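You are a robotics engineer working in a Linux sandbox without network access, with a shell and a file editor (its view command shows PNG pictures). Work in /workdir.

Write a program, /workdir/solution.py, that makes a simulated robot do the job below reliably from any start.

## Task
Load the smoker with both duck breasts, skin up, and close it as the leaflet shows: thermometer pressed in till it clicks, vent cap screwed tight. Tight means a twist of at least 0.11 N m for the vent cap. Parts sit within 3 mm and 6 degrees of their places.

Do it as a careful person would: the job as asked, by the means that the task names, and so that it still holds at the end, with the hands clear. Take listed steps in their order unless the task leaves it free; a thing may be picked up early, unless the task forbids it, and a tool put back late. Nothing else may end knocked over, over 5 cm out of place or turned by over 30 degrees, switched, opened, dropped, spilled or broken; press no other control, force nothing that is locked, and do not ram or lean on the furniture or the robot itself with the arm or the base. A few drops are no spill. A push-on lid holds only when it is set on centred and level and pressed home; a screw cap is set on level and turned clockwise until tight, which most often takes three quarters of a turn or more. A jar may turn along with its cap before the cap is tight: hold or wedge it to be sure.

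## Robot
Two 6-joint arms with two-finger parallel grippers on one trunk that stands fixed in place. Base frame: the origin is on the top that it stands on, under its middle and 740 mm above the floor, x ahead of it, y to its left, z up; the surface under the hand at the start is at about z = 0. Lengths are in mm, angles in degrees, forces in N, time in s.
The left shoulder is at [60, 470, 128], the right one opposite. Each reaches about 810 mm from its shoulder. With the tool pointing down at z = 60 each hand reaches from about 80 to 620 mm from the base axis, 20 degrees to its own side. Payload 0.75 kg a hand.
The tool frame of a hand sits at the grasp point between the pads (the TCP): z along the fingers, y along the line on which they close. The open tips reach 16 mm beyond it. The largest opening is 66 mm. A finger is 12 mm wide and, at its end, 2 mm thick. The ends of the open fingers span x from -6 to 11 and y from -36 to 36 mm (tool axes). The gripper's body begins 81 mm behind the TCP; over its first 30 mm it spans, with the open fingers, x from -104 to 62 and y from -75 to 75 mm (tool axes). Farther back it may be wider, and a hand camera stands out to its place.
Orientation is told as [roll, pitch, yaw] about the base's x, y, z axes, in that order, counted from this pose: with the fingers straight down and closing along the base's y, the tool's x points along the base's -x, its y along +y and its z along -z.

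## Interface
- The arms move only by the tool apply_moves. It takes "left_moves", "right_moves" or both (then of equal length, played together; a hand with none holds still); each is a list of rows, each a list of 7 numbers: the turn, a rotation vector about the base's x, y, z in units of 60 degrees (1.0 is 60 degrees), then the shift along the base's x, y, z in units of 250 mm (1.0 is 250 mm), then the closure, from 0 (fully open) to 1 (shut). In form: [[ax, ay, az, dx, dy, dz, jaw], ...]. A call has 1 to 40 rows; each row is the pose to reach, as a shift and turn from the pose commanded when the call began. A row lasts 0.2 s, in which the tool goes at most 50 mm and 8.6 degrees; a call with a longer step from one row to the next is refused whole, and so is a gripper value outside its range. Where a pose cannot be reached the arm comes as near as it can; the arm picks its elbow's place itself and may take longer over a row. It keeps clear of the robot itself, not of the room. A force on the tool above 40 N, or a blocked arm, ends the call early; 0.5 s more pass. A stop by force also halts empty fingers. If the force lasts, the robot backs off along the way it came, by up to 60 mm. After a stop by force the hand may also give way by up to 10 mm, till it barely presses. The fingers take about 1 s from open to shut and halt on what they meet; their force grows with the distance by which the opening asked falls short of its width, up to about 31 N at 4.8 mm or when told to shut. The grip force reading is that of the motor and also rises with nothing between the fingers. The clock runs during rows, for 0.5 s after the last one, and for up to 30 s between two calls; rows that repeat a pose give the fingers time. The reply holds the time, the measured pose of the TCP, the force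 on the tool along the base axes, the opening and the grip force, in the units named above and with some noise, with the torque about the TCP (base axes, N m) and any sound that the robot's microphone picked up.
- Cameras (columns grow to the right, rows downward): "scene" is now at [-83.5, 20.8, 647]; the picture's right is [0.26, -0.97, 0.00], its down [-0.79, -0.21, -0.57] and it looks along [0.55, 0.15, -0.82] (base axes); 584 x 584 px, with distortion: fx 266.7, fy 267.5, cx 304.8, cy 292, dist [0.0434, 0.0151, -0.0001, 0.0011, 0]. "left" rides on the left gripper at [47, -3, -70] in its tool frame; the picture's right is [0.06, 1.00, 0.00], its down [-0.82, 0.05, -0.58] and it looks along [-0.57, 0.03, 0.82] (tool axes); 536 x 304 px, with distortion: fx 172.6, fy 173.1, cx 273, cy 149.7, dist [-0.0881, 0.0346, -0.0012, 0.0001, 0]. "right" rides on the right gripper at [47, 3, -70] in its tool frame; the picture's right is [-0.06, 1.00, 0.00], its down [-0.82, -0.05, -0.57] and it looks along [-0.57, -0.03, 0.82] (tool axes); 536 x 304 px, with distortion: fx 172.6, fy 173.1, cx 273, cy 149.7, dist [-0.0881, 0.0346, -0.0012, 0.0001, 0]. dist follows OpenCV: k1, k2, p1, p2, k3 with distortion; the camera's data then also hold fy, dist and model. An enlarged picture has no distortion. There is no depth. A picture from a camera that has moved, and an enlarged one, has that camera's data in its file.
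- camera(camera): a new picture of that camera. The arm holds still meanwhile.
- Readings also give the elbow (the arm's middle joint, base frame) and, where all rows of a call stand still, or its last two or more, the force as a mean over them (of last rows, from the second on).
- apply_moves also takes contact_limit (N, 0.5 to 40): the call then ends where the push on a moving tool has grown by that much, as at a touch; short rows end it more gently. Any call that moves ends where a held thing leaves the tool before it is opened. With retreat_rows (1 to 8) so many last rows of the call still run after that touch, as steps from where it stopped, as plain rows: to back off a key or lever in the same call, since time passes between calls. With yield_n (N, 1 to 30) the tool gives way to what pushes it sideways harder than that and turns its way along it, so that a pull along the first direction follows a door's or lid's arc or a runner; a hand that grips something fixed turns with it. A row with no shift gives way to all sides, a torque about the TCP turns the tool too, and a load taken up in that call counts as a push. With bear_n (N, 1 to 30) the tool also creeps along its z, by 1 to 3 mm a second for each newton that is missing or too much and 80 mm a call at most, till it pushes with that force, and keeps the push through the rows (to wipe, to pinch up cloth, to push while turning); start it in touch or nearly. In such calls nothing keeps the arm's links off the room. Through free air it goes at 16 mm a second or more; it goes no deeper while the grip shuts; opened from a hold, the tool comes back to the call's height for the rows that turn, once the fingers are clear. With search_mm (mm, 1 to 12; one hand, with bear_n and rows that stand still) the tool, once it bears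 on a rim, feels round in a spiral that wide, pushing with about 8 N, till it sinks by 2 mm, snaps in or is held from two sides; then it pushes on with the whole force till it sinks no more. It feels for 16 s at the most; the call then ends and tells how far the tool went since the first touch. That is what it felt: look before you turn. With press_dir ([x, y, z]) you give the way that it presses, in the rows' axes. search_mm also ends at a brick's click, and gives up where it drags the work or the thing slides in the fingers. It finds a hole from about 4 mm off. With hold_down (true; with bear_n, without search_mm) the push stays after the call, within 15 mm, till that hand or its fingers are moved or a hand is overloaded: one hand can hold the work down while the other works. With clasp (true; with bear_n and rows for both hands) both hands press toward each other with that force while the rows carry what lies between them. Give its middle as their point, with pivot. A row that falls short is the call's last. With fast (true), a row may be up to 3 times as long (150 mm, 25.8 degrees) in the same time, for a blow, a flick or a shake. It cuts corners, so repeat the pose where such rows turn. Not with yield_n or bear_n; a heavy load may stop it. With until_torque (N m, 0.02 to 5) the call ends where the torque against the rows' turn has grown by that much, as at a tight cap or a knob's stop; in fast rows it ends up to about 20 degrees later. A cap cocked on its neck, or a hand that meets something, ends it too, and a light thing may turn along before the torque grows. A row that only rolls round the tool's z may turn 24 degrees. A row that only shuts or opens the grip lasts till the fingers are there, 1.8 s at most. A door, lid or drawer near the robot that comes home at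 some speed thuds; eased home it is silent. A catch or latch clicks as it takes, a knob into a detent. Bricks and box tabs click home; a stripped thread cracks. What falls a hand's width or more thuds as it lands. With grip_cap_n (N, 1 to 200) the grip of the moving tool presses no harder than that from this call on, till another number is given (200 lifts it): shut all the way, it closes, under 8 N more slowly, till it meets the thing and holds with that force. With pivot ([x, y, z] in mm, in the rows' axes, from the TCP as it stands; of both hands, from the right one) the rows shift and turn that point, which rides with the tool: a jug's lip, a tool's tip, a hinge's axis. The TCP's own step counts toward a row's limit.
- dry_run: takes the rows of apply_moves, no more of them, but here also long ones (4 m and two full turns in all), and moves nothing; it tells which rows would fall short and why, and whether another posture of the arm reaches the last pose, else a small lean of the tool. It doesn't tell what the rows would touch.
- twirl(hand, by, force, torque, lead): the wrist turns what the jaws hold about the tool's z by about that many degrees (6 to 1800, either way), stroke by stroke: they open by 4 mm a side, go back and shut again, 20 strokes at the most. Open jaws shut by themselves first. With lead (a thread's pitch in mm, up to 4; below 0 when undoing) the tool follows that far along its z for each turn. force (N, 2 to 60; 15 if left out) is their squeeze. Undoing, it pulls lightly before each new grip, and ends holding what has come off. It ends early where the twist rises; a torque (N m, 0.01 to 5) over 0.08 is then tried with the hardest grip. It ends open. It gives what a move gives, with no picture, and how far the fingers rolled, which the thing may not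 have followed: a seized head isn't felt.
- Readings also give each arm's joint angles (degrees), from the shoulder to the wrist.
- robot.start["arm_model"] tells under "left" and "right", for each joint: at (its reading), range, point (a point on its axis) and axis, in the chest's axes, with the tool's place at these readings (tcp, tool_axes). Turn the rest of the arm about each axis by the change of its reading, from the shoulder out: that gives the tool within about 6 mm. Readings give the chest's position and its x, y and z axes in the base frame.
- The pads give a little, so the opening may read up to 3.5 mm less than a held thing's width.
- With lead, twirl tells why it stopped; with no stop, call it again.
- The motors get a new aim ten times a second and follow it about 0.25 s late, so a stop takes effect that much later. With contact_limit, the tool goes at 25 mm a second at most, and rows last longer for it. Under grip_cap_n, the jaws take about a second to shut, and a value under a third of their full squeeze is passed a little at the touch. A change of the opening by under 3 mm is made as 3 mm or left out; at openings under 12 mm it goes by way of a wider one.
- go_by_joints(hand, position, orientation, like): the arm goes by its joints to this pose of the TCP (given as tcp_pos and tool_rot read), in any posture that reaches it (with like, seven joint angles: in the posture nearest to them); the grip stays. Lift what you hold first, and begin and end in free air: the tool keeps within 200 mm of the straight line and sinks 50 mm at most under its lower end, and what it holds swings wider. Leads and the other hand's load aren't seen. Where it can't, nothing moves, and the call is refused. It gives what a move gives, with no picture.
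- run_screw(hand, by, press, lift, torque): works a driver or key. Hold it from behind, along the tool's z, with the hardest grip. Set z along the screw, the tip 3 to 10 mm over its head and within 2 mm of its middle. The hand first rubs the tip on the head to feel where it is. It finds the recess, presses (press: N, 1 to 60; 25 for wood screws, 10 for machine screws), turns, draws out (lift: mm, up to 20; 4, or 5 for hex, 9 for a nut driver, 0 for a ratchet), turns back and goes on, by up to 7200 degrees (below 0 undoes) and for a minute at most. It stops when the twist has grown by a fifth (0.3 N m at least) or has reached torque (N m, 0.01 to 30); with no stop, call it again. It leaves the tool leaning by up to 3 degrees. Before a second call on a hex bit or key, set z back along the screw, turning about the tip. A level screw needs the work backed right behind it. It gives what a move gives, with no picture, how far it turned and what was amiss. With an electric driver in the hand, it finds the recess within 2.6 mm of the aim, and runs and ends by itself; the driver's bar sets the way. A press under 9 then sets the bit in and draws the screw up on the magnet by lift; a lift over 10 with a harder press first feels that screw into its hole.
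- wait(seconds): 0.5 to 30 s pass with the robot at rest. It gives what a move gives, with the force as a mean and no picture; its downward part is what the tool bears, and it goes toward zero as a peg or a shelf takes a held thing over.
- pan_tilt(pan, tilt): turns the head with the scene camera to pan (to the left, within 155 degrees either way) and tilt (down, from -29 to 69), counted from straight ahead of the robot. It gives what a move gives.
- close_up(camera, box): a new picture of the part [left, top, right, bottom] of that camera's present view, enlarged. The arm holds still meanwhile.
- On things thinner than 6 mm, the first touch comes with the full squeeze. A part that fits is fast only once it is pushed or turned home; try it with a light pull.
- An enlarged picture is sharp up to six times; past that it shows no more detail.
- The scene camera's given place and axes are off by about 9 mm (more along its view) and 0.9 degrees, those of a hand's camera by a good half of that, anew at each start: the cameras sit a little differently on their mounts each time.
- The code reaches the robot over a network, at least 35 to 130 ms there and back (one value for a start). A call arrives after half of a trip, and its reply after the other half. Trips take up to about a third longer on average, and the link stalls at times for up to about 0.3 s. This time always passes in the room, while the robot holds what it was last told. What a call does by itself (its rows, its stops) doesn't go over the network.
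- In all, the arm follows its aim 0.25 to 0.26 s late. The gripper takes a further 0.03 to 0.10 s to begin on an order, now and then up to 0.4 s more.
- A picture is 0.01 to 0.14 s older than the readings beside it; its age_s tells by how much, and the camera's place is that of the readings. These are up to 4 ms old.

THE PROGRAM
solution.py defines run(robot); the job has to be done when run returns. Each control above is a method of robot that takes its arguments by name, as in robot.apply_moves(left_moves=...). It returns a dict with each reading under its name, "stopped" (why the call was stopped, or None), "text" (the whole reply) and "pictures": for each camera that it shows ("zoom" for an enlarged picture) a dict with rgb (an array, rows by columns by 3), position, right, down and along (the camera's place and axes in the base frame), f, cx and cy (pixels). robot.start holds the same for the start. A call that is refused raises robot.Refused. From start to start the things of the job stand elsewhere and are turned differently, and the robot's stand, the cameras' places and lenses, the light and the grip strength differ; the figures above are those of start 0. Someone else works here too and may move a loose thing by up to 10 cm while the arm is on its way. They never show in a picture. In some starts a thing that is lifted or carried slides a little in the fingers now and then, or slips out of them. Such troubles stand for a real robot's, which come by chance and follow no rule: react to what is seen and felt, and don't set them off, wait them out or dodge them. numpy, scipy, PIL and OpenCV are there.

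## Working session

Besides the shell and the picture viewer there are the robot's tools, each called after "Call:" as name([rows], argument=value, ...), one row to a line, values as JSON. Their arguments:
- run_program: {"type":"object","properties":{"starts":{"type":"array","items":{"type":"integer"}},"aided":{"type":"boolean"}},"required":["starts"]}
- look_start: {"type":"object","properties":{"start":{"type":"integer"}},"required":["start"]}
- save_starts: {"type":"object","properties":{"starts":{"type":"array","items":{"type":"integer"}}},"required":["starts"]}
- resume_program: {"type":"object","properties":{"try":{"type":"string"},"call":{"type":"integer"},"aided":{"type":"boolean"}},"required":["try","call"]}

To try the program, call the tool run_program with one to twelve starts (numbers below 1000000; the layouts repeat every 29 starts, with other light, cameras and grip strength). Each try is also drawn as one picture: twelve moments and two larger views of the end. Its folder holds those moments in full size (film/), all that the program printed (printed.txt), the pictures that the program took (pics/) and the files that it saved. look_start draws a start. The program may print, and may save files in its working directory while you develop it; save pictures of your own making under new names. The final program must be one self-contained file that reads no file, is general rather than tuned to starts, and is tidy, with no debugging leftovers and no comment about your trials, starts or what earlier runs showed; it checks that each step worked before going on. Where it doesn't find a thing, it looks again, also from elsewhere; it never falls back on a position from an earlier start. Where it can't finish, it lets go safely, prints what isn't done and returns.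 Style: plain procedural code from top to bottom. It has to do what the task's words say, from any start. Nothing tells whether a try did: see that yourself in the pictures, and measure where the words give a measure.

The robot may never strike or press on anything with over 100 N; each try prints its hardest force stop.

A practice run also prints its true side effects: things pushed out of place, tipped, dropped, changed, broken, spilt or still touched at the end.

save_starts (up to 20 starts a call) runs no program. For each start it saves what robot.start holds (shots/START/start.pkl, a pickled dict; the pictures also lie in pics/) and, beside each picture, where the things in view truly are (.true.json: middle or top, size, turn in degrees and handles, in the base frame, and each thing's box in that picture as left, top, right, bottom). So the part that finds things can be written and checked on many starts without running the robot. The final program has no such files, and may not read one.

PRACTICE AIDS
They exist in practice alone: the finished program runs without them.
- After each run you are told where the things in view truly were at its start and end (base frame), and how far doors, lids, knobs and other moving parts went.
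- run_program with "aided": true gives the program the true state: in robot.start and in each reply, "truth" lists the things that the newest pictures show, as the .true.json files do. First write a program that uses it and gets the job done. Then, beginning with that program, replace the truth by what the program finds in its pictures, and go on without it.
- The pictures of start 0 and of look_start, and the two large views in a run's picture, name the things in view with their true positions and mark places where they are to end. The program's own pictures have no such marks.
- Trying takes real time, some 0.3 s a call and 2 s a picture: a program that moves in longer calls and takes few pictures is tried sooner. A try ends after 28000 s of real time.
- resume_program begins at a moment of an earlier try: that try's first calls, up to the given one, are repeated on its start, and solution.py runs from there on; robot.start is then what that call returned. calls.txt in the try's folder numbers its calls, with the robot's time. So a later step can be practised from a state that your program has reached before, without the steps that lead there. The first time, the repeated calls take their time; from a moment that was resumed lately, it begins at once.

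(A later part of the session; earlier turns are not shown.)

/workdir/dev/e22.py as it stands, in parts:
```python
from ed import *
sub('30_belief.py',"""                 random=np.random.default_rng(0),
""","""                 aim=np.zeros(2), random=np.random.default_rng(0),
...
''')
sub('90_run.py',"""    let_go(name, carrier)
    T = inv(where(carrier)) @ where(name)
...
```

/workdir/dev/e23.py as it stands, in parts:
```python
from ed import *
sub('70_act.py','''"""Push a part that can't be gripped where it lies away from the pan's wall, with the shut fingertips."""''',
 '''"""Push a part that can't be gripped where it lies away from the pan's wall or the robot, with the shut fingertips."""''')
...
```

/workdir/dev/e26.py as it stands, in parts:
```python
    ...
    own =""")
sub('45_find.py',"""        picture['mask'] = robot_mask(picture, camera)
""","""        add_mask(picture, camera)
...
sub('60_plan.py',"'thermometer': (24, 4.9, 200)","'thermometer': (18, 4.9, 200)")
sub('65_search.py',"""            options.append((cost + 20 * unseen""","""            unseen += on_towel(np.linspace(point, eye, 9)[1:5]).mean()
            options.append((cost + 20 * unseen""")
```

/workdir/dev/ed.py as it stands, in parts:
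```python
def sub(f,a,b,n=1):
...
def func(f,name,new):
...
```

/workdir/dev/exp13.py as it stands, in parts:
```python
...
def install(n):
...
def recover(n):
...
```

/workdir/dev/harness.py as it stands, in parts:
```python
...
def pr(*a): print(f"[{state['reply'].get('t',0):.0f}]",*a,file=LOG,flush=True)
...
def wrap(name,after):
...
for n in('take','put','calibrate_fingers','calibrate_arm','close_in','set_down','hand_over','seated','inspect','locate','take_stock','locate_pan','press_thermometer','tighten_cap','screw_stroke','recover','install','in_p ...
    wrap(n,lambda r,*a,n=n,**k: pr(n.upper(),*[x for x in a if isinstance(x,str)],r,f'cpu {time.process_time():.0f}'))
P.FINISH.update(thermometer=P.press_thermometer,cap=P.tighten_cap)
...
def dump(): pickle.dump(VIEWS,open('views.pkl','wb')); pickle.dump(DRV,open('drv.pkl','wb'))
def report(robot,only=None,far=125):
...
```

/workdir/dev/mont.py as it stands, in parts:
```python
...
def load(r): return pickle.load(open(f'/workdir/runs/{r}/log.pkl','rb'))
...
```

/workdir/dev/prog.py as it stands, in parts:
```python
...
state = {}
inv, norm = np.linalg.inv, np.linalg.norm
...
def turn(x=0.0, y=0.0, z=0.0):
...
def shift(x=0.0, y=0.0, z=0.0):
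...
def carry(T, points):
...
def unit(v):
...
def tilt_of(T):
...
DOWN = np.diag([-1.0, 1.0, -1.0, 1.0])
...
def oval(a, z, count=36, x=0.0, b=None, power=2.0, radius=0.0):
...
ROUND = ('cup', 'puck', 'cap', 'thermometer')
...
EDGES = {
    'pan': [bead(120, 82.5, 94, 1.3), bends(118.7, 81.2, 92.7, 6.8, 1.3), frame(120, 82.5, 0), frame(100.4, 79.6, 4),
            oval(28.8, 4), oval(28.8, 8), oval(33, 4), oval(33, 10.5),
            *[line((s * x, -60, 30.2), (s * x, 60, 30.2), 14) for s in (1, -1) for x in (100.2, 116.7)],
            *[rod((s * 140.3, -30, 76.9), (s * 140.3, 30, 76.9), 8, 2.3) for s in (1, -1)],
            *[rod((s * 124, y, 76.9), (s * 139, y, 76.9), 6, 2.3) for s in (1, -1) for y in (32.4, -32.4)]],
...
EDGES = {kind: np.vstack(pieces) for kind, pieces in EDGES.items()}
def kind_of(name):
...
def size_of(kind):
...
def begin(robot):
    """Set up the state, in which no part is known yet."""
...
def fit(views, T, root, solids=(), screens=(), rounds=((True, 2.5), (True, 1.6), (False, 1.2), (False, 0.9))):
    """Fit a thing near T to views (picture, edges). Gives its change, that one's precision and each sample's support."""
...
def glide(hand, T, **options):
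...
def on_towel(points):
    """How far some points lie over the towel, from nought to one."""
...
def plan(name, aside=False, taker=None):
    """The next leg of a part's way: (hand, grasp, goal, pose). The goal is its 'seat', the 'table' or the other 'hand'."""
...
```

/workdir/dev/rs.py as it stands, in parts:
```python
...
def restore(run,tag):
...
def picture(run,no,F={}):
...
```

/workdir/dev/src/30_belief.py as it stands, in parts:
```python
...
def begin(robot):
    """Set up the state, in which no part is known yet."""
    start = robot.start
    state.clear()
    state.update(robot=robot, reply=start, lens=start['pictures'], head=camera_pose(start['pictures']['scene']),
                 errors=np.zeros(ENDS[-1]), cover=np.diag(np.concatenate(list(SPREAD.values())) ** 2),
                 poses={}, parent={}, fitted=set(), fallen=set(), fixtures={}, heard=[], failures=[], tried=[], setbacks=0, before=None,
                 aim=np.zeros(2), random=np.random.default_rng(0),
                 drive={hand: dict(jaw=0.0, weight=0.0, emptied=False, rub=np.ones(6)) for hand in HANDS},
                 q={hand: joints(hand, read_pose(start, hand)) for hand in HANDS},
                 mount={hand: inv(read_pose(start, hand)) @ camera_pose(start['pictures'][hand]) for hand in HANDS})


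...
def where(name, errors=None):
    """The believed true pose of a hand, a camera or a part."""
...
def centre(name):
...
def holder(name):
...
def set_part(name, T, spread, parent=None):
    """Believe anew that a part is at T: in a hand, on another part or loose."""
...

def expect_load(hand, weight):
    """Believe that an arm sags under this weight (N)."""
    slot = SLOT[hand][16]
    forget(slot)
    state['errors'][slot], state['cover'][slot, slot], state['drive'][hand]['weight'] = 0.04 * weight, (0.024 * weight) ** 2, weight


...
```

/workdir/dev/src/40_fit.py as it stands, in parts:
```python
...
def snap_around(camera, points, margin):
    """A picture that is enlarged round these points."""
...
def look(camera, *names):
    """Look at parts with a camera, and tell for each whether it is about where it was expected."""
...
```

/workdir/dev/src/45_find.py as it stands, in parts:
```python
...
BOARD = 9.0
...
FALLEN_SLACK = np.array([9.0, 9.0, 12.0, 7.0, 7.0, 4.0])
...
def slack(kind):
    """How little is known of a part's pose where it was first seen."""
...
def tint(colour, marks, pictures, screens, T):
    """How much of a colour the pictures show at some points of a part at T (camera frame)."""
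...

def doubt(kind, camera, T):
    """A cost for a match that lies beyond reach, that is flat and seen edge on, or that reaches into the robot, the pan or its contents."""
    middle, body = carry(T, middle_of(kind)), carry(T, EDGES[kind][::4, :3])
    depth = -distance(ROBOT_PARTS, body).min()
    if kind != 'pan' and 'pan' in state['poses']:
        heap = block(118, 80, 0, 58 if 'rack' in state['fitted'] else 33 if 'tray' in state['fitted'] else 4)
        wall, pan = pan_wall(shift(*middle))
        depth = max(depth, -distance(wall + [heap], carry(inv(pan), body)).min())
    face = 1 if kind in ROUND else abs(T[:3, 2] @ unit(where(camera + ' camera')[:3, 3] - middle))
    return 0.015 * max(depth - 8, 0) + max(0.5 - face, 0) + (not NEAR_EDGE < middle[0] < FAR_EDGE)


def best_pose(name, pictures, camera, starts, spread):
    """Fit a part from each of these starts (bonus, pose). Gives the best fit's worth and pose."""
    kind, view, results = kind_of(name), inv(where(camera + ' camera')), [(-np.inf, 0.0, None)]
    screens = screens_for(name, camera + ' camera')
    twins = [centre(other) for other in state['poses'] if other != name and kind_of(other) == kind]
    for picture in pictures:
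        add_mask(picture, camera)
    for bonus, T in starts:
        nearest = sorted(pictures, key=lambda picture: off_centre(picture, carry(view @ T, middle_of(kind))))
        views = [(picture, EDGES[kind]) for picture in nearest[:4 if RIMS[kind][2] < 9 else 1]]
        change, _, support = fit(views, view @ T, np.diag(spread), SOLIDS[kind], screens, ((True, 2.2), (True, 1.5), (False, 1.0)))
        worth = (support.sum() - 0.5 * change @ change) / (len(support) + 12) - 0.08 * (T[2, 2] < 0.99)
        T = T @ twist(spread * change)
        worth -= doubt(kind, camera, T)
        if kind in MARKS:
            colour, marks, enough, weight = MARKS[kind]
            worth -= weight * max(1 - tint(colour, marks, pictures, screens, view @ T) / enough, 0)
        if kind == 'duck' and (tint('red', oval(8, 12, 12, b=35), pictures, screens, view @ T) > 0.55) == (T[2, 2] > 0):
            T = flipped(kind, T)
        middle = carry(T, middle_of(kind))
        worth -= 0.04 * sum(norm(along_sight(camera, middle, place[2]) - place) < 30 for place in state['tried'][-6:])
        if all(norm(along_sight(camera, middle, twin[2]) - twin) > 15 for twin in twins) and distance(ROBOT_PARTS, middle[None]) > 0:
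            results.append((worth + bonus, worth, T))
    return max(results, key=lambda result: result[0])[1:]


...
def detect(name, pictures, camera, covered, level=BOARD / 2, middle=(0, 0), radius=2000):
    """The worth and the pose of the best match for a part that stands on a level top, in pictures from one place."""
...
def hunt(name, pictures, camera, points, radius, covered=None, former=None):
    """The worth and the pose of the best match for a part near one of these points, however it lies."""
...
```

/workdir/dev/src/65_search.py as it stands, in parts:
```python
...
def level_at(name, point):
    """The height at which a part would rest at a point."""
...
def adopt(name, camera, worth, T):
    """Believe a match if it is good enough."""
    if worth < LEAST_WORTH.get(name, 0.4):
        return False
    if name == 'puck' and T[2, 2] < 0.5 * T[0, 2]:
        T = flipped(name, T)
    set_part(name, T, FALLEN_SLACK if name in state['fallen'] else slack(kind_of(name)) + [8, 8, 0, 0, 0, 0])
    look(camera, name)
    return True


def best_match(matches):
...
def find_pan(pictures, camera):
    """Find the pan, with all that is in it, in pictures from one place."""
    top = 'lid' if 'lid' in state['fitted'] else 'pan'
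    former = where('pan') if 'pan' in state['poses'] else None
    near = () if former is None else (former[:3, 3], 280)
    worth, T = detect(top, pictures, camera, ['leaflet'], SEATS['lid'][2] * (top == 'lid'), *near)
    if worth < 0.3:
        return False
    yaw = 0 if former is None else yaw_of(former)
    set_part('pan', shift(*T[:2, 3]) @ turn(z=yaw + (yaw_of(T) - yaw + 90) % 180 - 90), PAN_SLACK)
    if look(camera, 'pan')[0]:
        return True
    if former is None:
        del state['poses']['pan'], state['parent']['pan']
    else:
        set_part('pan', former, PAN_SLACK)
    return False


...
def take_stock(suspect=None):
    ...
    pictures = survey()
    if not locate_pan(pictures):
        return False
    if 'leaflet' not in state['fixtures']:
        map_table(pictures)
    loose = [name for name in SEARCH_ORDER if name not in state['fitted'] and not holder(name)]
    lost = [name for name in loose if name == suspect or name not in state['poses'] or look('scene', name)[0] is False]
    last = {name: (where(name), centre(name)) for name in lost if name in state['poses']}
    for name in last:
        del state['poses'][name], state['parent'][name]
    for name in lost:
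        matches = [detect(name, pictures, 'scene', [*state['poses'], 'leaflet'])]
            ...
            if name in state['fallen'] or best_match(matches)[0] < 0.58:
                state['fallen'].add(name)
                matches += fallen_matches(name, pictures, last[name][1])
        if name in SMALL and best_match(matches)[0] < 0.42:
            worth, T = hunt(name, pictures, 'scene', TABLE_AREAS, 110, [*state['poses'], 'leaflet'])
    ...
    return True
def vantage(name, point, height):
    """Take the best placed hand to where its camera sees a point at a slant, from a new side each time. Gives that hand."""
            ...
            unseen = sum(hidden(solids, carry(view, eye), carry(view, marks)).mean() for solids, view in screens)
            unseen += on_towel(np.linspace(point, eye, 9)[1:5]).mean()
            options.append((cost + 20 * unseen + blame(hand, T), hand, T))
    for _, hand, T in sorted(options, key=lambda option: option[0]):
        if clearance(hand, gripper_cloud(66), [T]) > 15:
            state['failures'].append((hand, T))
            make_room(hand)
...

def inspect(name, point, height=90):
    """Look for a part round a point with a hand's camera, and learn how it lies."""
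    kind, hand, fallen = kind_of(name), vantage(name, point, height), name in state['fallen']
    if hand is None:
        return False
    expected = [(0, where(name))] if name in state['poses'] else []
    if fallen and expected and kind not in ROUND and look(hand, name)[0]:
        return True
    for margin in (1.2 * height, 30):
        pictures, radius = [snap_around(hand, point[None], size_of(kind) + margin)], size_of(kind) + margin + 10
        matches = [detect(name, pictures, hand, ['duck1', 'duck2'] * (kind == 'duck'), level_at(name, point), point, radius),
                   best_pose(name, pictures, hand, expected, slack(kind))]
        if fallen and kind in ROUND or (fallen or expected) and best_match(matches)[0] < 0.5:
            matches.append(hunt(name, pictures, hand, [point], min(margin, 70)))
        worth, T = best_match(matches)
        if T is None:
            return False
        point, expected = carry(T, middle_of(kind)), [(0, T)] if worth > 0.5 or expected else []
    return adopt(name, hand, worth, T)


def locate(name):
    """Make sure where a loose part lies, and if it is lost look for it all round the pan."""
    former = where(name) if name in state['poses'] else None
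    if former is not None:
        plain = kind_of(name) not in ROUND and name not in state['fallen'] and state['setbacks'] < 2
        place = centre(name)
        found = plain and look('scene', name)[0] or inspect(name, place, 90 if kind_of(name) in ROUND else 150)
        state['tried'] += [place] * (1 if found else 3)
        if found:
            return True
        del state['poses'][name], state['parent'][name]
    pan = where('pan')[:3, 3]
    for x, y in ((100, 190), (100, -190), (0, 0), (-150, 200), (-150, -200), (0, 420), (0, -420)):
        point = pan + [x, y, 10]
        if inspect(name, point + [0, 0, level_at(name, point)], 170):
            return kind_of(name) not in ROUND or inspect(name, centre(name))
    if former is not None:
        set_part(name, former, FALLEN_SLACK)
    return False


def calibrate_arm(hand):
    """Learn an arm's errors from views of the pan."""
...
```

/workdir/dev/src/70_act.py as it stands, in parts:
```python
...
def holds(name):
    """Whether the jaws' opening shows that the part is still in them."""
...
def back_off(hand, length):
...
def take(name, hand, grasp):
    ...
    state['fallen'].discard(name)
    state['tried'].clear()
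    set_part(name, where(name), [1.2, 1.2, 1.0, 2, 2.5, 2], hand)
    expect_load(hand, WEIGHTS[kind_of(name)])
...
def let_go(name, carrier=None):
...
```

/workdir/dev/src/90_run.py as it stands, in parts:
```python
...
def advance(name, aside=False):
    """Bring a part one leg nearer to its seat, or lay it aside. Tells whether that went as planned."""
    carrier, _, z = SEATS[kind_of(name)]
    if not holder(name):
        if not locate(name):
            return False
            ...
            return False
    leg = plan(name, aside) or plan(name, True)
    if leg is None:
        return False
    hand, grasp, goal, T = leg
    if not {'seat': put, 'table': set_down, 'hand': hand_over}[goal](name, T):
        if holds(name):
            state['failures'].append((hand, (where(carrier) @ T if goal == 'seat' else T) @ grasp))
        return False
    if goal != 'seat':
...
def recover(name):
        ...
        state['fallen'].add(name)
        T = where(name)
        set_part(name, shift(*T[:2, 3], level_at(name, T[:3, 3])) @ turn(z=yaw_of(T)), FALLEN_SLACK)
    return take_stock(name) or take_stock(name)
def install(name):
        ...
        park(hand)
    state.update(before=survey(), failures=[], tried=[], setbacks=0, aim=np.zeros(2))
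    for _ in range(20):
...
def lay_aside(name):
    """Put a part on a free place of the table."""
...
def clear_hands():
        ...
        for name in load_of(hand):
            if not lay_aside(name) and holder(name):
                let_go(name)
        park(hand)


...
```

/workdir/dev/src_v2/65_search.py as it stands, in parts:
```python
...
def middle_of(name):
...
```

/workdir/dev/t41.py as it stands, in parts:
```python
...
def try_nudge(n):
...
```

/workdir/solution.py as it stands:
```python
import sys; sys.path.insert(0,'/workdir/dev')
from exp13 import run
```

View /workdir/view/a.png

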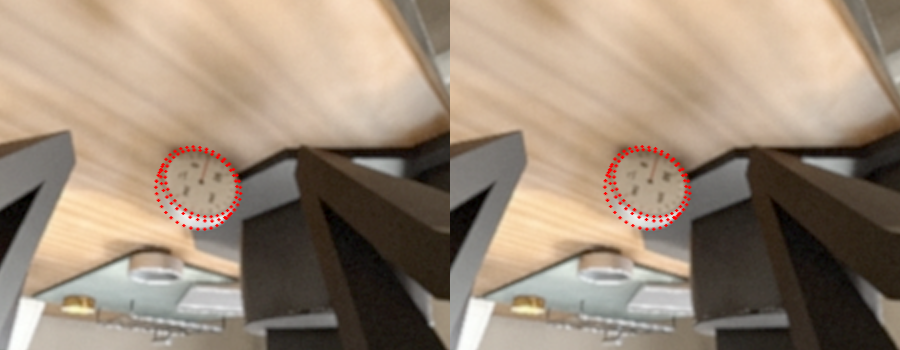

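```bash
cd /workdir/dev; cp -r src src_v10; cat > e27.py <<'E'
from ed import *
# the cap's sense
sub('45_find.py','''def doubt(kind, camera, T):''','''def is_reversed(kind, pictures, camera, screens, T):
    """Whether a match at T is the wrong way up: a breast by its red side, the cap by the inner rim of its open side."""
    seen = inv(where(camera + ' camera')) @ T
    if kind == 'duck':
        return (tint('red', oval(8, 12, 12, b=35), pictures, screens, seen) > 0.55) == (T[2, 2] > 0)
    sight = unit(inv(seen)[:3, 3] - middle_of(kind))
    if kind != 'cap' or camera == 'scene' or abs(sight[2]) < 0.5:
        return False
    rim = oval(11.2, 16.7 * (sight[2] > 0))
    support = fit([(pictures[0], rim)], seen, np.diag([0.4, 0.4, 0.4, 0.5, 0.5, 0.1]), (), screens, ((False, 1.0),))[2]
    return len(support) > 15 and (support.mean() > 0.4) == (sight[2] > 0)


def doubt(kind, camera, T):''')
sub('45_find.py','''        if kind == 'duck' and (tint('red', oval(8, 12, 12, b=35), pictures, screens, view @ T) > 0.55) == (T[2, 2] > 0):
''','''        if is_reversed(kind, pictures, camera, screens, T):
''')
sub('65_search.py','''            unseen += on_towel(np.linspace(point, eye, 9)[1:5]).mean()
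''','''            unseen += on_towel(np.linspace(point, eye, 9)[1:5]).mean()
            if name == 'cap' and name in state['fallen'] and name in state['poses']:
                unseen += max(0.7 - abs(where(name)[:3, 2] @ unit(eye - point)), 0)
''')
# matches of a hand's camera have to be confirmed
sub('30_belief.py','''def expect_load(hand, weight):''','''def lose(name):
    """Know no more where a loose part is."""
    state['poses'].pop(name, None)
    state['parent'].pop(name, None)


def expect_load(hand, weight):''')
sub('65_search.py','''    """Believe a match if it is good enough."""''','''    """Believe a match if it is good enough. A hand's camera has to confirm it with a closer look."""''')
sub('65_search.py','''    look(camera, name)
    return True
''','''    if look(camera, name)[0] is False and camera != 'scene':
        lose(name)
    return name in state['poses']
''')
sub('65_search.py','''        del state['poses']['pan'], state['parent']['pan']
''','''        lose('pan')
''')
sub('65_search.py','''    for name in last:
        del state['poses'][name], state['parent'][name]
''','''    for name in last:
        lose(name)
''')
func('65_search.py','inspect','''
def inspect(name, point, height=90):
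    """Look for a part round a point with a hand's camera, and learn how it lies."""
    kind, hand, fallen = kind_of(name), vantage(name, point, height), name in state['fallen']
    if hand is None:
        return False
    expected = [(0, where(name))] if name in state['poses'] else []
    if fallen and expected and kind not in ROUND and look(hand, name)[0]:
        return True
    ring = [point + carry(turn(z=azimuth), np.array([95, 0, 0])) for azimuth in range(0, 360, 60) if not expected]
    for margin, others in ((1.2 * height, ring), (30, [])):
        pictures, radius = [snap_around(hand, point[None], size_of(kind) + margin)], size_of(kind) + margin + 10
        matches = [detect(name, pictures, hand, ['duck1', 'duck2'] * (kind == 'duck'), level_at(name, point), point, radius),
                   best_pose(name, pictures, hand, expected, slack(kind))]
        if fallen and kind in ROUND or (fallen or expected) and best_match(matches)[0] < 0.5:
            matches.append(hunt(name, pictures, hand, [point] + others * (kind in ROUND), min(margin, 70)))
        if fallen and name in state['poses']:
            matches = [(worth + 0.2 * (T is not None and norm(carry(T, middle_of(kind)) - centre(name)) < 25), T) for worth, T in matches]
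        worth, T = best_match(matches)
        if T is None:
            return False
        point, expected = carry(T, middle_of(kind)), [(0, T)] if worth > 0.5 or expected else []
    return adopt(name, hand, worth, T)
''')
func('65_search.py','locate','''
def locate(name):
    """Make sure where a loose part lies. If it is lost, look for it where a hand last touched it and all round the pan."""
    former = where(name) if name in state['poses'] else None
    if former is not None:
        plain = kind_of(name) not in ROUND and name not in state['fallen'] and state['setbacks'] < 2
        place = centre(name)
        found = plain and look('scene', name)[0] or inspect(name, place, 90 if kind_of(name) in ROUND else 150)
        state['tried'] += [place] * (1 if found else 3)
        if found:
            return True
        lose(name)
    around = np.array([(100, 190), (100, -190), (0, 0), (-150, 200), (-150, -200), (0, 420), (0, -420)]) + where('pan')[:2, 3]
    for x, y in [*state['touched'][-1:], *around]:
        if inspect(name, np.array([x, y, 10 + level_at(name, np.array([x, y, 0]))]), 170):
            if kind_of(name) not in ROUND or inspect(name, centre(name)):
                return True
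            lose(name)
    if former is not None:
        set_part(name, former, FALLEN_SLACK)
    return False
''')
sub('30_belief.py','''failures=[], tried=[], setbacks=0, before=None,
                 aim=np.zeros(2), random''','''failures=[], tried=[], touched=[],
                 setbacks=0, misses=0, before=None, aim=np.zeros(2), random''')
sub('70_act.py','''                state['fallen'].add(name)
                back_off(hand, 60)''','''                state['fallen'].add(name)
                state['touched'].append(centre(name)[:2])
                back_off(hand, 60)''')
sub('70_act.py','''    state['tried'].clear()
''','''    state.update(tried=[], misses=0)
''')
sub('90_run.py','''        T = where(name)
        set_part(name, shift(*T[:2, 3], level_at''','''        state['touched'].append(centre(name)[:2])
        T = where(name)
        set_part(name, shift(*T[:2, 3], level_at''')
sub('90_run.py','''failures=[], tried=[], setbacks=0''','''failures=[], tried=[], touched=[], setbacks=0''')
sub('90_run.py','''    """Bring a part one leg nearer to its seat, or lay it aside. Tells whether that went as planned."""''','''    """Bring a part one leg nearer to its seat, or lay it aside. Tells whether that went as planned.

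    After three misses with one grip the part is laid aside too, to be looked at and gripped anew.
    """''')
sub('90_run.py','''    leg = plan(name, aside) or plan(name, True)
''','''    leg = (aside or state['misses'] >= 3) and plan(name, True) or not aside and (plan(name) or plan(name, True))
''')
sub('90_run.py','''    if leg is None:
        return False
    hand, grasp, goal, T = leg''','''    if not leg:
        return False
    hand, grasp, goal, T = leg''')
sub('90_run.py','''        if holds(name):
            state['failures'].append(''','''        if holds(name):
            state['misses'] += 1
            state['failures'].append(''')
sub('90_run.py','''            if not lay_aside(name) and holder(name):
                let_go(name)''','''            if not lay_aside(name) and holder(name):
                lowest = carry(where(name), EDGES[kind_of(name)][:, :3])[:, 2].min()
                glide(hand, shift(z=BOARD - lowest) @ where(hand), step=8, free=False, contact_limit=15)
                let_go(name)''')
E
python e27.py && ./build.sh && awk 'length>140{print FILENAME": "FNR}' src/*.py; cat mock.py | head -80; cat t41.py
```

```text
# kinematic stand-in for the robot: catches exceptions and planning failures. python mock.py MODULE layout...
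import sys,os,importlib
os.makedirs('/tmp/mock_start99',exist_ok=True); os.chdir('/tmp/mock_start99'); sys.path.insert(0,'/workdir/dev')
from off import *
from scipy.spatial.transform import Rotation as Ro
class Mock:
    class Refused(Exception): pass
    def __init__(s,k):
        s.start=pickle.load(open(f'/workdir/shots/{k}/start.pkl','rb')); s.truth=json.load(open(f'/workdir/shots/{k}/pics/000_scene.true.json'))['things']
        s.T={h:read_pose(s.start,h) for h in HANDS}; s.jaw={h:0 for h in HANDS}; s.t=0; s.n=0
    def reply(s):
        r=dict(t=s.t,stopped=None,text='heard: click',truth=s.truth); s.n+=1
        for h in HANDS:
            q=joints(h,s.T[h]); d=state['drive'][h]
            T=links(h,q-lag(h,q,d['sense']))[2] if 'sense' in d else s.T[h]
            w=66*(1-s.jaw[h]); tip=carry(where(h),np.array([2,0,12.]))
            for n in state['poses']:
                k=kind_of(n)
                if k in GRIPS and (holder(n)==h or distance(SOLIDS[k],carry(inv(where(n)),tip[None]))[0]<(22 if k=='cup' else 10 if k=='rack' else 2)): w=max(w,grip_of(n,inv(where(n))@where(h))[0]-1)
            if s.jaw[h]==1 and 'thermometer' in state['fitted'] and 'cap' not in state['poses'].keys()&state['fitted'] and not load_of(h) and w<50: w=w
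            r.update({h+'_joint angles':[0]*7,h+'_tcp_pos':T[:3,3].tolist(),h+'_tool_rot':Ro.from_matrix((T@DOWN)[:3,:3]).as_euler('xyz',degrees=True).tolist(),h+'_width':w,h+'_gripper_force':0,h+'_wrist_force':[0,0,0],h+'_moment':[0,0,.35*(q[5]>60)]})
        return r
    def apply_moves(s,**k):
        for h in HANDS:
            rows=k.get(h+'_moves')
            if not rows: continue
            assert len(rows)<=40; T0=s.T[h]
            for r in rows:
                T=turn(*np.array(r[:3])*60)@shift(*-T0[:3,3])@T0; T[:3,3]=T0[:3,3]+np.array(r[3:6])*250
                d,a=apart(T,s.T[h]); assert d<50.01 and a<8.61,(d,a); assert 0<=r[6]<=1
                q=joints(h,T)
                if apart(links(h,q)[2],T)[0]>1 or abs(q[5])>179 or q[4]>129 or q[1]>73: print('  OUT OF REACH',h,q,T[:3,3])
                s.T[h]=T; s.jaw[h]=r[6]; s.t+=.2
        s.t+=.6; return s.reply()
    def go_by_joints(s,hand,position,orientation,like): s.T[hand]=read_pose({'h_tcp_pos':position,'h_tool_rot':orientation},'h'); return s.reply()
    def wait(s,seconds): s.t+=seconds; return s.reply()
    def close_up(s,camera,box):
        r=s.reply(); p=dict(s.start['pictures'][camera])
        if camera!='scene':
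            C=read_pose(r,camera)@state['mount'][camera]; p.update(position=C[:3,3],right=C[:3,0],down=C[:3,1],along=C[:3,2])
        r['pictures']={'zoom':p}; return r
P.measure=lambda *a,**k: True
P.measure_fingers=lambda *a,**k: True
POSE={}
def det(n,pics,cam,covered,level=4.5,middle=(0,0),radius=2000):
    if n in state['poses']: return .7,where(n)
    return (.7,POSE[n]) if n in POSE else (0,None)
P.detect=det
_sp=P.set_part
def sp(n,T,*a): POSE[n]=T; _sp(n,T,*a)
P.set_part=sp
M=importlib.import_module(sys.argv[1])
import harness
_ss=P.screw_stroke
def ss(h):
    r=_ss(h)
    if r: state['poses']['cap']=state['poses']['cap']@shift(z=-3.5)
    return r
P.screw_stroke=ss
P.measure=lambda *a,**k: True
for k in sys.argv[2:]:
    R=Mock(int(k)); t=time.time(); harness.LOG.seek(0); harness.LOG.truncate(); POSE.clear()
    for n,x in truths(R.truth).items():
        POSE[n]=truepose(x) if not 30<x['tilt']<170 else shift(*x['centre'])@turn(z=x['yaw'])@turn(x=x['tilt'])@shift(z=-25)
    POSE.setdefault('cup',shift(470,380,9)); POSE.setdefault('puck',shift(381,404,9))
    M.run(R); L=open('log.txt').read(); P_=[l.split('] ')[1].split() for l in L.split('\n') if '] ' in l]
    out=[]
    for w in P_:
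        if w and w[0]=='PLAN': last=w
        if w and w[0]=='TAKE': out.append(f"{w[1][:3]}:{last[2][0]}{last[5] if len(last)>5 else ''}")
        if w and w[0] in('SET_DOWN','HAND_OVER'): out.append('>'+','.join(x[:-2] for x in last[6:8]))
        if w and ('False' in w or 'None' in w or 'none' in w) and w[0] not in('SCREW_STROKE',) and not w[0].startswith('see'): out.append('['+' '.join(w[:3])+']')
    print('==',k,f'{R.t:.0f}s {R.n}c cpu {time.time()-t:.0f}',' '.join(out)[:420],flush=True)
    if 'Traceback' in L: print(L[L.index('Traceback'):][-900:])
from rs import *
def base():
    fake('034_start439'); state.update(pickle.load(open('base439.pkl','rb')))
def lying(n,x,y,az):
    T=shift(x,y,21.8)@turn(z=az)@turn(y=TILT)@shift(z=-44.4) if n=='thermometer' else shift(x,y,EDGES[n][:,0].max())@turn(z=az)@turn(y=90)@shift(*-middle_of(n)) if az is not None else shift(x,y)
    c=carry(T,middle_of(n)); return shift(x-c[0],y-c[1])@T
TILT=int(sys.argv[3]) if len(sys.argv)>3 else 61
def try_nudge(n):
    got=[]; tr,mr=P.travel,P.make_room
    P.travel=lambda h,T:got.append((h,T)); P.make_room=lambda h:None
    t=time.time(); P.nudge(n); P.travel,P.make_room=tr,mr
    return (f"{got[0][0]} tilt {tilt_of(got[0][1]@DOWN):.0f}" if got else 'none')+f' {time.time()-t:.0f}s'
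if __name__=='__main__':
  for x,y in eval(sys.argv[2]):
    for az in range(0,360,60):
        base(); n=sys.argv[1]; set_part(n,lying(n,x,y,az),[1]*6); state['setbacks']=2; t=time.time(); leg=plan(n)
        print(x,y,az,'room',distance(ROBOT_PARTS,carry(where(n),EDGES[n][:,:3])).min().round(),leg and (leg[0],leg[2],round(tilt_of(where(n)@leg[1]@DOWN))),f'{time.time()-t:.0f}s',leg is None and try_nudge(n),flush=True)
```

```bash
cd /workdir/dev; python - <<'E'
from ed import *
sub('90_run.py',"""(aside or state['misses'] >= 3) and plan(name, True) or not aside and (plan(name) or plan(name, True))""","""plan(name, aside or state['misses'] >= 3) or plan(name, True)""")
sub('90_run.py',"""    if not leg:
        return False
    hand, grasp""","""    if leg is None:
        return False
    hand, grasp""")
E
./build.sh; for s in 1164 1166 1167 1186; do echo == $s; ls ../runs/039_start$s/ | grep "state_hunt.*scene" | sed 's/state_hunt_//;s/.pkl//' | sort -t_ -k3 -n | tr '\n' ' '; echo; grep "FORCED" ../runs/039_start$s/log.txt; grep "detect \(cap\|thermometer\) scene" ../runs/039_start$s/log.txt | cut -c1-50 | head -12 | tr '\n' ';'; done
cat > t52.py <<'E'
from rs import *
from t41 import try_nudge
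run='039_start1166'; restore(run,'hunt_thermometer_left_204'); n='thermometer'; state.update(touched=[],misses=0)
set_part(n,shift(8,0,1)@where(n),[1]*6)
for sb in (1,2,5):
    state['setbacks']=sb; t=time.time(); leg=plan(n); print(sb,leg and (leg[0],leg[2],round(tilt_of(where(n)@leg[1]@DOWN))),leg is None and try_nudge(n),time.time()-t)
E
python t52.py
```

```text
== 1164
thermometer_scene_72 thermometer_scene_97 thermometer_scene_119 thermometer_scene_141 thermometer_scene_163 thermometer_scene_193 thermometer_scene_214 thermometer_scene_235 thermometer_scene_257 thermometer_scene_278 thermometer_scene_300 thermometer_scene_330 cap_scene_363 cap_scene_388 cap_scene_882 thermometer_scene_882 cap_scene_905 thermometer_scene_905 
[151]   STOP FORCED left the tool thermometer 316.1 -149.2 150.1
[208]   STOP FORCED left the tool thermometer 274.4 -55.4 216.5
[965]   STOP FORCED left the tool cap 256.3 -126.2 162.7
[1015]   STOP FORCED left the tool cap 270.6 -62.7 160.6
[10]   detect cap scene #9 0.73 259.7 -133.0 4.0 y;[10]   detect thermometer scene #9 0.52 220.5 -409;[161]   detect thermometer scene #72 0.65 302.7 -2;[161]   detect thermometer scene #72 0.19 430.7 -6;[218]   detect thermometer scene #97 0.22 180.2 -4;[218]   detect thermometer scene #97 0.21 427.5 -6;[307]   detect thermometer scene #119 0.21 179.7 -;[307]   detect thermometer scene #119 0.19 426.8 -;[376]   detect thermometer scene #141 0.20 180.2 -;[376]   detect thermometer scene #141 0.19 427.7 -;[436]   detect thermometer scene #163 0.20 180.1 -;[436]   detect thermometer scene #163 0.22 426.5 -;== 1166
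thermometer_scene_161 thermometer_scene_186 thermometer_scene_212 thermometer_scene_234 thermometer_scene_267 thermometer_scene_294 thermometer_scene_317 thermometer_scene_339 thermometer_scene_366 thermometer_scene_388 thermometer_scene_410 thermometer_scene_431 cap_scene_464 cap_scene_488 cap_scene_514 cap_scene_538 
[216]   STOP FORCED left the tool thermometer 338.1 -261.9 123.2
[299]   STOP FORCED left the tool thermometer 260.0 125.2 167.3
[1107]   STOP FORCED left the tool cap 318.7 141.0 159.2
[1242]   STOP FORCED left the tool cap 320.1 110.5 192.7
[10]   detect cap scene #9 0.56 73.3 -54.8 3.4 yaw;[10]   detect thermometer scene #9 0.54 353.0 -312;[225]   detect thermometer scene #161 0.41 373.7 -;[225]   detect thermometer scene #161 0.25 180.9 1;[311]   detect thermometer scene #186 0.23 189.8 -;[311]   detect thermometer scene #186 0.25 168.6 1;[374]   detect thermometer scene #212 0.23 189.9 -;[374]   detect thermometer scene #212 0.26 166.8 1;[441]   detect thermometer scene #234 0.24 161.6 -;[441]   detect thermometer scene #234 0.25 167.0 1;[567]   detect thermometer scene #267 0.23 189.9 -;[567]   detect thermometer scene #267 0.26 166.8 1;== 1167
thermometer_scene_9 thermometer_scene_74 thermometer_scene_99 cap_scene_160 cap_scene_184 
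[196]   STOP FORCED left the tool thermometer 221.7 -56.8 76.0
[248]   STOP FORCED left the tool thermometer 308.1 -85.4 120.6
[401]   STOP FORCED left the tool cap 321.6 -152.3 160.6
[445]   STOP FORCED left the tool cap 298.6 -82.1 160.2
[10]   detect cap scene #9 0.78 321.2 -149.6 4.0 y;[10]   detect thermometer scene #9 0.16 181.0 -427;[206]   detect thermometer scene #74 0.64 312.2 -9;[206]   detect thermometer scene #74 0.22 167.3 56;[258]   detect thermometer scene #99 0.63 291.5 -8;[258]   detect thermometer scene #99 0.17 432.3 -3;[411]   detect cap scene #160 0.79 314.5 -134.1 3.;[411]   detect cap scene #160 0.33 360.1 120.6 99.;[456]   detect cap scene #184 0.71 301.6 -27.1 3.2;[456]   detect cap scene #184 0.35 246.5 -14.2 100;== 1186
thermometer_scene_70 thermometer_scene_95 cap_scene_152 cap_scene_176 
[167]   STOP FORCED left the tool thermometer 264.7 -39.4 251.4
[223]   STOP FORCED left the tool thermometer 101.5 -154.1 137.2
[366]   STOP FORCED left the tool cap 167.4 -200.6 137.2
[406]   STOP FORCED left the tool cap 225.4 -126.2 138.1
[10]   detect cap scene #9 0.76 174.5 -197.9 4.2 y;[10]   detect thermometer scene #9 0.58 298.9 -515;[178]   detect thermometer scene #70 0.54 52.2 -20;[178]   detect thermometer scene #70 0.24 185.3 48;[232]   detect thermometer scene #95 0.54 136.2 -1;[232]   detect thermometer scene #95 0.23 180.9 36;[376]   detect cap scene #152 0.67 225.1 -126.2 2.;[376]   detect cap scene #152 0.34 386.9 24.0 100.;[416]   detect cap scene #176 0.66 214.9 -123.6 3.;[416]   detect cap scene #176 0.34 386.9 24.0 100.;1 None left tilt 46 2s 3.2198293209075928
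2 None left tilt 46 2s 4.685492992401123
5 None left tilt 35 2s 3.765683889389038
```

```bash
cd /workdir/dev; cat > exp18.py <<'E'
# resume helper: goes on from a pickled state of run 039 (after a drop)
from harness import *
import harness,traceback
from rs import picture
CASES={1167:('cap',184,(298.6,-82.1)),1186:('cap',176,(225.4,-126.2)),1164:('thermometer',97,(274.4,-55.4)),1166:('thermometer',186,(260,125.2))}
def run(robot):
    START=int(os.getcwd().split('start')[-1].split('_')[0]); NAME,NO,XY=CASES[START]; RUN=f'039_start{START}'
    wrap('seated',lambda r,*a: report(robot,a[0])); wrap('recover',lambda r,*a: report(robot,a[0],1e4))
    try:
        st=dict(robot.start); st['pictures']=pickle.load(open(f"/workdir/shots/{START%29}/start.pkl",'rb'))['pictures']
        for c in st['pictures']: st['pictures'][c]={**st['pictures'][c],**robot.camera(camera=c)['pictures'][c]}
        begin(types.SimpleNamespace(start=st)); state['robot']=robot
        S=pickle.load(open(f'/workdir/runs/{RUN}/state_hunt_{NAME}_scene_{NO}.pkl','rb')); args=S.pop('args'); S.pop('reply'); state.update(S)
        first=9
        old=[picture(RUN,k) for k in (args[5] or range(first,first+8))]
        set_part(NAME,shift(*XY,4),FALLEN_SLACK); state['fallen'].add(NAME); state['before']=old
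        P.recover(NAME); sv=P.survey
        def once(): P.survey=sv; return old
        P.survey=once; ad=P.advance
        def first_advance(*a): P.advance=ad; state['touched'].append(np.array(XY)); state['setbacks']=2; return ad(*a)
        P.advance=first_advance
        P.install(NAME); report(robot)
    except Exception: pr(traceback.format_exc())
    pr('END',sorted(state['fitted']),f'cpu {time.process_time():.0f}'); dump()
E
printf "import sys; sys.path.insert(0,'/workdir/dev')\nfrom exp18 import run\n" > ../solution.py
python - <<'E'
import pickle
for s,n,no in ((1167,'cap',184),(1186,'cap',176),(1164,'thermometer',97),(1166,'thermometer',186)):
    C=[l.split() for l in open(f'/workdir/runs/039_start{s}/calls.txt')]; C=[c for c in C if c[3]=='close_up']
    print(s,C[no-1],pickle.load(open(f'/workdir/runs/039_start{s}/state_hunt_{n}_scene_{no}.pkl','rb'))['args'][5])
E
```

```text
1167 ['352', '455.6', 's', 'close_up'] [145, 146, 147, 148, 149, 150, 151, 152]
1186 ['326', '416.5', 's', 'close_up'] [137, 138, 139, 140, 141, 142, 143, 144]
1164 ['170', '218.2', 's', 'close_up'] None
1166 ['271', '310.6', 's', 'close_up'] [146, 147, 148, 149, 150, 151, 152, 153]
```

Call:
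resume_program(try="039_start1167", call=352, aided=true)

```text
start 1167: the program ran to its end; ended at 727 s after 251 calls; force stops 0; side effects: none; picture: runs/040_start1167/film.png
truly, at the start (base frame, mm): smoker pan middle [352.0, 121.0, 47.0], turned -156.0 degrees; steel cup middle [227.0, 335.0, 17.0], turned 62.0 degrees; oak chip puck middle [414.0, 305.0, 19.0], turned -158.0 degrees; drip tray middle [295.0, 510.0, 20.0], turned -90.0 degrees; wire rack middle [460.0, 510.0, 37.0], turned -90.0 degrees; duck breast middle [146.0, -105.0, 13.0], turned -169.0 degrees; duck breast middle [133.0, -290.0, 13.0], turned -24.0 degrees; smoker lid middle [523.0, -221.0, 29.0], turned 8.0 degrees; dial thermometer middle [349.0, -216.0, 22.0], turned -44.0 degrees; vent cap middle [325.0, -151.0, 18.0], turned -158.0 degrees; rack board middle [373.0, 465.0, 5.0], turned -90.0 degrees; duck board middle [373.0, -210.0, 22.0], turned -90.0 degrees; smoker leaflet middle [648.0, 131.0, 133.0], turned -90.0 degrees
truly, at the end (base frame, mm): smoker pan middle [352.0, 122.0, 47.0], turned -156.0 degrees; steel cup middle [227.0, 335.0, 17.0], turned 62.0 degrees; oak chip puck middle [414.0, 305.0, 19.0], turned -158.0 degrees; drip tray middle [295.0, 510.0, 20.0], turned -90.0 degrees; wire rack middle [460.0, 510.0, 37.0], turned -90.0 degrees; duck breast middle [146.0, -105.0, 13.0], turned -169.0 degrees; duck breast middle [133.0, -290.0, 13.0], turned -24.0 degrees; smoker lid middle [353.0, 122.0, 107.0], turned 24.0 degrees; dial thermometer middle [442.0, 162.0, 97.0], turned -160.0 degrees; vent cap middle [273.0, 86.0, 107.0], turned -113.0 degrees; blue tea towel middle [324.0, -489.0, 27.0], its own corners [[218.0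, -419.0, 1.0], [353.0, -493.0, 1.0], [464.0, -475.0, 4.0], [230.0, -460.0, 38.0]], 15% lying open; duck board middle [373.0, -210.0, 22.0], turned -90.0 degrees; smoker leaflet middle [648.0, 131.0, 133.0], turned -90.0 degrees; rack board middle [373.0, 465.0, 5.0], turned -90.0 degrees
```

```bash
cd /workdir/dev; python lg2.py 040 1167 2>/dev/null | cut -c1-110
```

```text
456 detect cap scene #1 0.72 301 -27 3 y0 t1
456 hunt cap scene #1 0.74 304 -27 -1 y2 t1
456 hunt cap scene #1 0.76 304 -27 -2 y0 t1
456 hunt cap scene #1 -0.46 274 -156 18 y-1 t63
456 detect cap scene #1 0.36 246 -14 100 y-143 t34
474 detect cap right #18 0.75 303 -26 18 y103 t177
474 hunt cap right #18 0.76 304 -26 17 y111 t176
474 detect cap right #19 0.75 303 -26 17 y86 t179
474 hunt cap right #19 0.75 303 -26 17 y83 t179
474 PLAN cap right hand lean 164 260 0 260 15 span 457
497 TAKE cap right True
497 PLAN cap right hand lean 163 260 0 260 15 span 468
506 PLAN cap left seat lean 24 -88 0 15 -165 span 425
533 TAKE cap left True
533 HAND_OVER cap True
533 PLAN cap left seat lean 23 -88 0 15 -165 span 427
548 PUT cap True
558 SEATED cap left True
558 TRUE cap -86 -0 102 y-136 t0 | bel -87 0 102 t1
601 SCREW_STROKE left False
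644 SCREW_STROKE left False
688 SCREW_STROKE left False
722 SCREW_STROKE left True
726 TIGHTEN_CAP True
726 INSTALL cap True
726 TRUE lid 0 -0 87 y-0 t0 | bel 0 1 87 t0
726 TRUE th 98 -0 72 y176 t0 | bel 98 1 71 t1
726 TRUE cap -86 -0 98 y-137 t0 | bel -88 1 98 t1
726 END ['cap', 'lid', 'th']
```

Call:
resume_program(try="039_start1164", call=170, aided=true)

```text
start 1164: the program ran to its end; ended at 2134 s after 791 calls; force stops 0; side effects: none; picture: runs/041_start1164/film.png
truly, at the start (base frame, mm): smoker pan middle [333.0, 65.0, 47.0], turned -155.0 degrees; steel cup middle [294.0, 300.0, 17.0], turned -90.0 degrees; oak chip puck middle [431.0, 294.0, 19.0], turned -98.0 degrees; drip tray middle [296.0, 476.0, 20.0], turned -93.0 degrees; wire rack middle [460.0, 460.0, 37.0], turned -90.0 degrees; duck breast middle [199.0, -296.0, 19.0], turned -73.0 degrees; duck breast middle [314.0, -337.0, 22.0], turned 6.0 degrees; smoker lid middle [443.0, -249.0, 29.0], turned -89.0 degrees; dial thermometer middle [233.0, -377.0, 22.0], turned -16.0 degrees; vent cap middle [260.0, -123.0, 18.0], turned -74.0 degrees; duck board middle [373.0, -270.0, 22.0], turned -89.0 degrees; smoker leaflet middle [646.0, 106.0, 133.0], turned -90.0 degrees; rack board middle [373.0, 415.0, 5.0], turned -90.0 degrees; blue tea towel middle [324.0, -539.0, 27.0], its own corners [[218.0, -470.0, 1.0], [353.0, -543.0, 1.0], [464.0, -525.0, 4.0], [229.0, -510.0, 38.0]], 15% lying open
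truly, at the end (base frame, mm): smoker pan middle [333.0, 65.0, 47.0], turned -155.0 degrees; steel cup middle [294.0, 300.0, 17.0], turned -90.0 degrees; oak chip puck middle [431.0, 294.0, 19.0], turned -98.0 degrees; drip tray middle [296.0, 476.0, 20.0], turned -93.0 degrees; wire rack middle [460.0, 460.0, 37.0], turned -90.0 degrees; duck breast middle [199.0, -296.0, 19.0], turned -73.0 degrees; duck breast middle [314.0, -337.0, 22.0], turned 6.0 degrees; smoker lid middle [334.0, 66.0, 107.0], turned 25.0 degrees; dial thermometer middle [423.0, 108.0, 97.0], turned 4.0 degrees; vent cap middle [260.0, -123.0, 18.0], turned -74.0 degrees; smoker leaflet middle [646.0, 106.0, 133.0], turned -90.0 degrees; blue tea towel middle [324.0, -539.0, 27.0], its own corners [[218.0, -470.0, 1.0], [353.0, -543.0, 1.0], [464.0, -525.0, 4.0], [229.0, -510.0, 38.0]], 15% lying open; duck board middle [373.0, -270.0, 22.0], turned -89.0 degrees; rack board middle [373.0, 415.0, 5.0], turned -90.0 degrees
```

Call:
resume_program(try="039_start1166", call=271, aided=true)

```text
start 1166: the program ran to its end; ended at 2072 s after 682 calls; force stops 9, the hardest at 40 N; side effects: none; picture: runs/042_start1166/film.png
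truly, at the start (base frame, mm): smoker pan middle [337.0, 217.0, 47.0], turned -145.0 degrees; steel cup middle [220.0, 425.0, 17.0], turned 9.0 degrees; oak chip puck middle [455.0, 449.0, 19.0], turned 50.0 degrees; drip tray middle [252.0, 629.0, 20.0], turned -60.0 degrees; wire rack middle [460.0, 610.0, 37.0], turned -90.0 degrees; duck breast middle [280.0, -65.0, 22.0], turned -85.0 degrees; duck breast middle [172.0, -174.0, 18.0], turned 101.0 degrees; smoker lid middle [443.0, -90.0, 29.0], turned -90.0 degrees; dial thermometer middle [349.0, -321.0, 25.0], turned 169.0 degrees; vent cap middle [73.0, -58.0, 9.0], turned 63.0 degrees; blue tea towel middle [324.0, -389.0, 27.0], its own corners [[218.0, -320.0, 1.0], [353.0, -393.0, 1.0], [464.0, -375.0, 4.0], [229.0, -360.0, 38.0]], 15% lying open; duck board middle [373.0, -110.0, 22.0], turned -90.0 degrees; rack board middle [373.0, 565.0, 5.0], turned -90.0 degrees
truly, at the end (base frame, mm): smoker pan middle [337.0, 217.0, 47.0], turned -145.0 degrees; steel cup middle [220.0, 425.0, 17.0], turned 9.0 degrees; oak chip puck middle [455.0, 449.0, 19.0], turned 50.0 degrees; drip tray middle [252.0, 629.0, 20.0], turned -60.0 degrees; wire rack middle [460.0, 610.0, 37.0], turned -90.0 degrees; duck breast middle [280.0, -65.0, 22.0], turned -85.0 degrees; duck breast middle [172.0, -174.0, 18.0], turned 101.0 degrees; smoker lid middle [338.0, 217.0, 107.0], turned -145.0 degrees; dial thermometer middle [258.0, 161.0, 97.0], turned 3.0 degrees; vent cap middle [73.0, -58.0, 9.0], turned 63.0 degrees; blue tea towel middle [325.0, -389.0, 26.0], its own corners [[218.0, -319.0, 1.0], [353.0, -393.0, 1.0], [462.0, -376.0, 4.0], [232.0, -351.0, 34.0]], 15% lying open; duck board middle [373.0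, -110.0, 22.0], turned -90.0 degrees; smoker leaflet middle [652.0, 222.0, 133.0], turned -90.0 degrees
```

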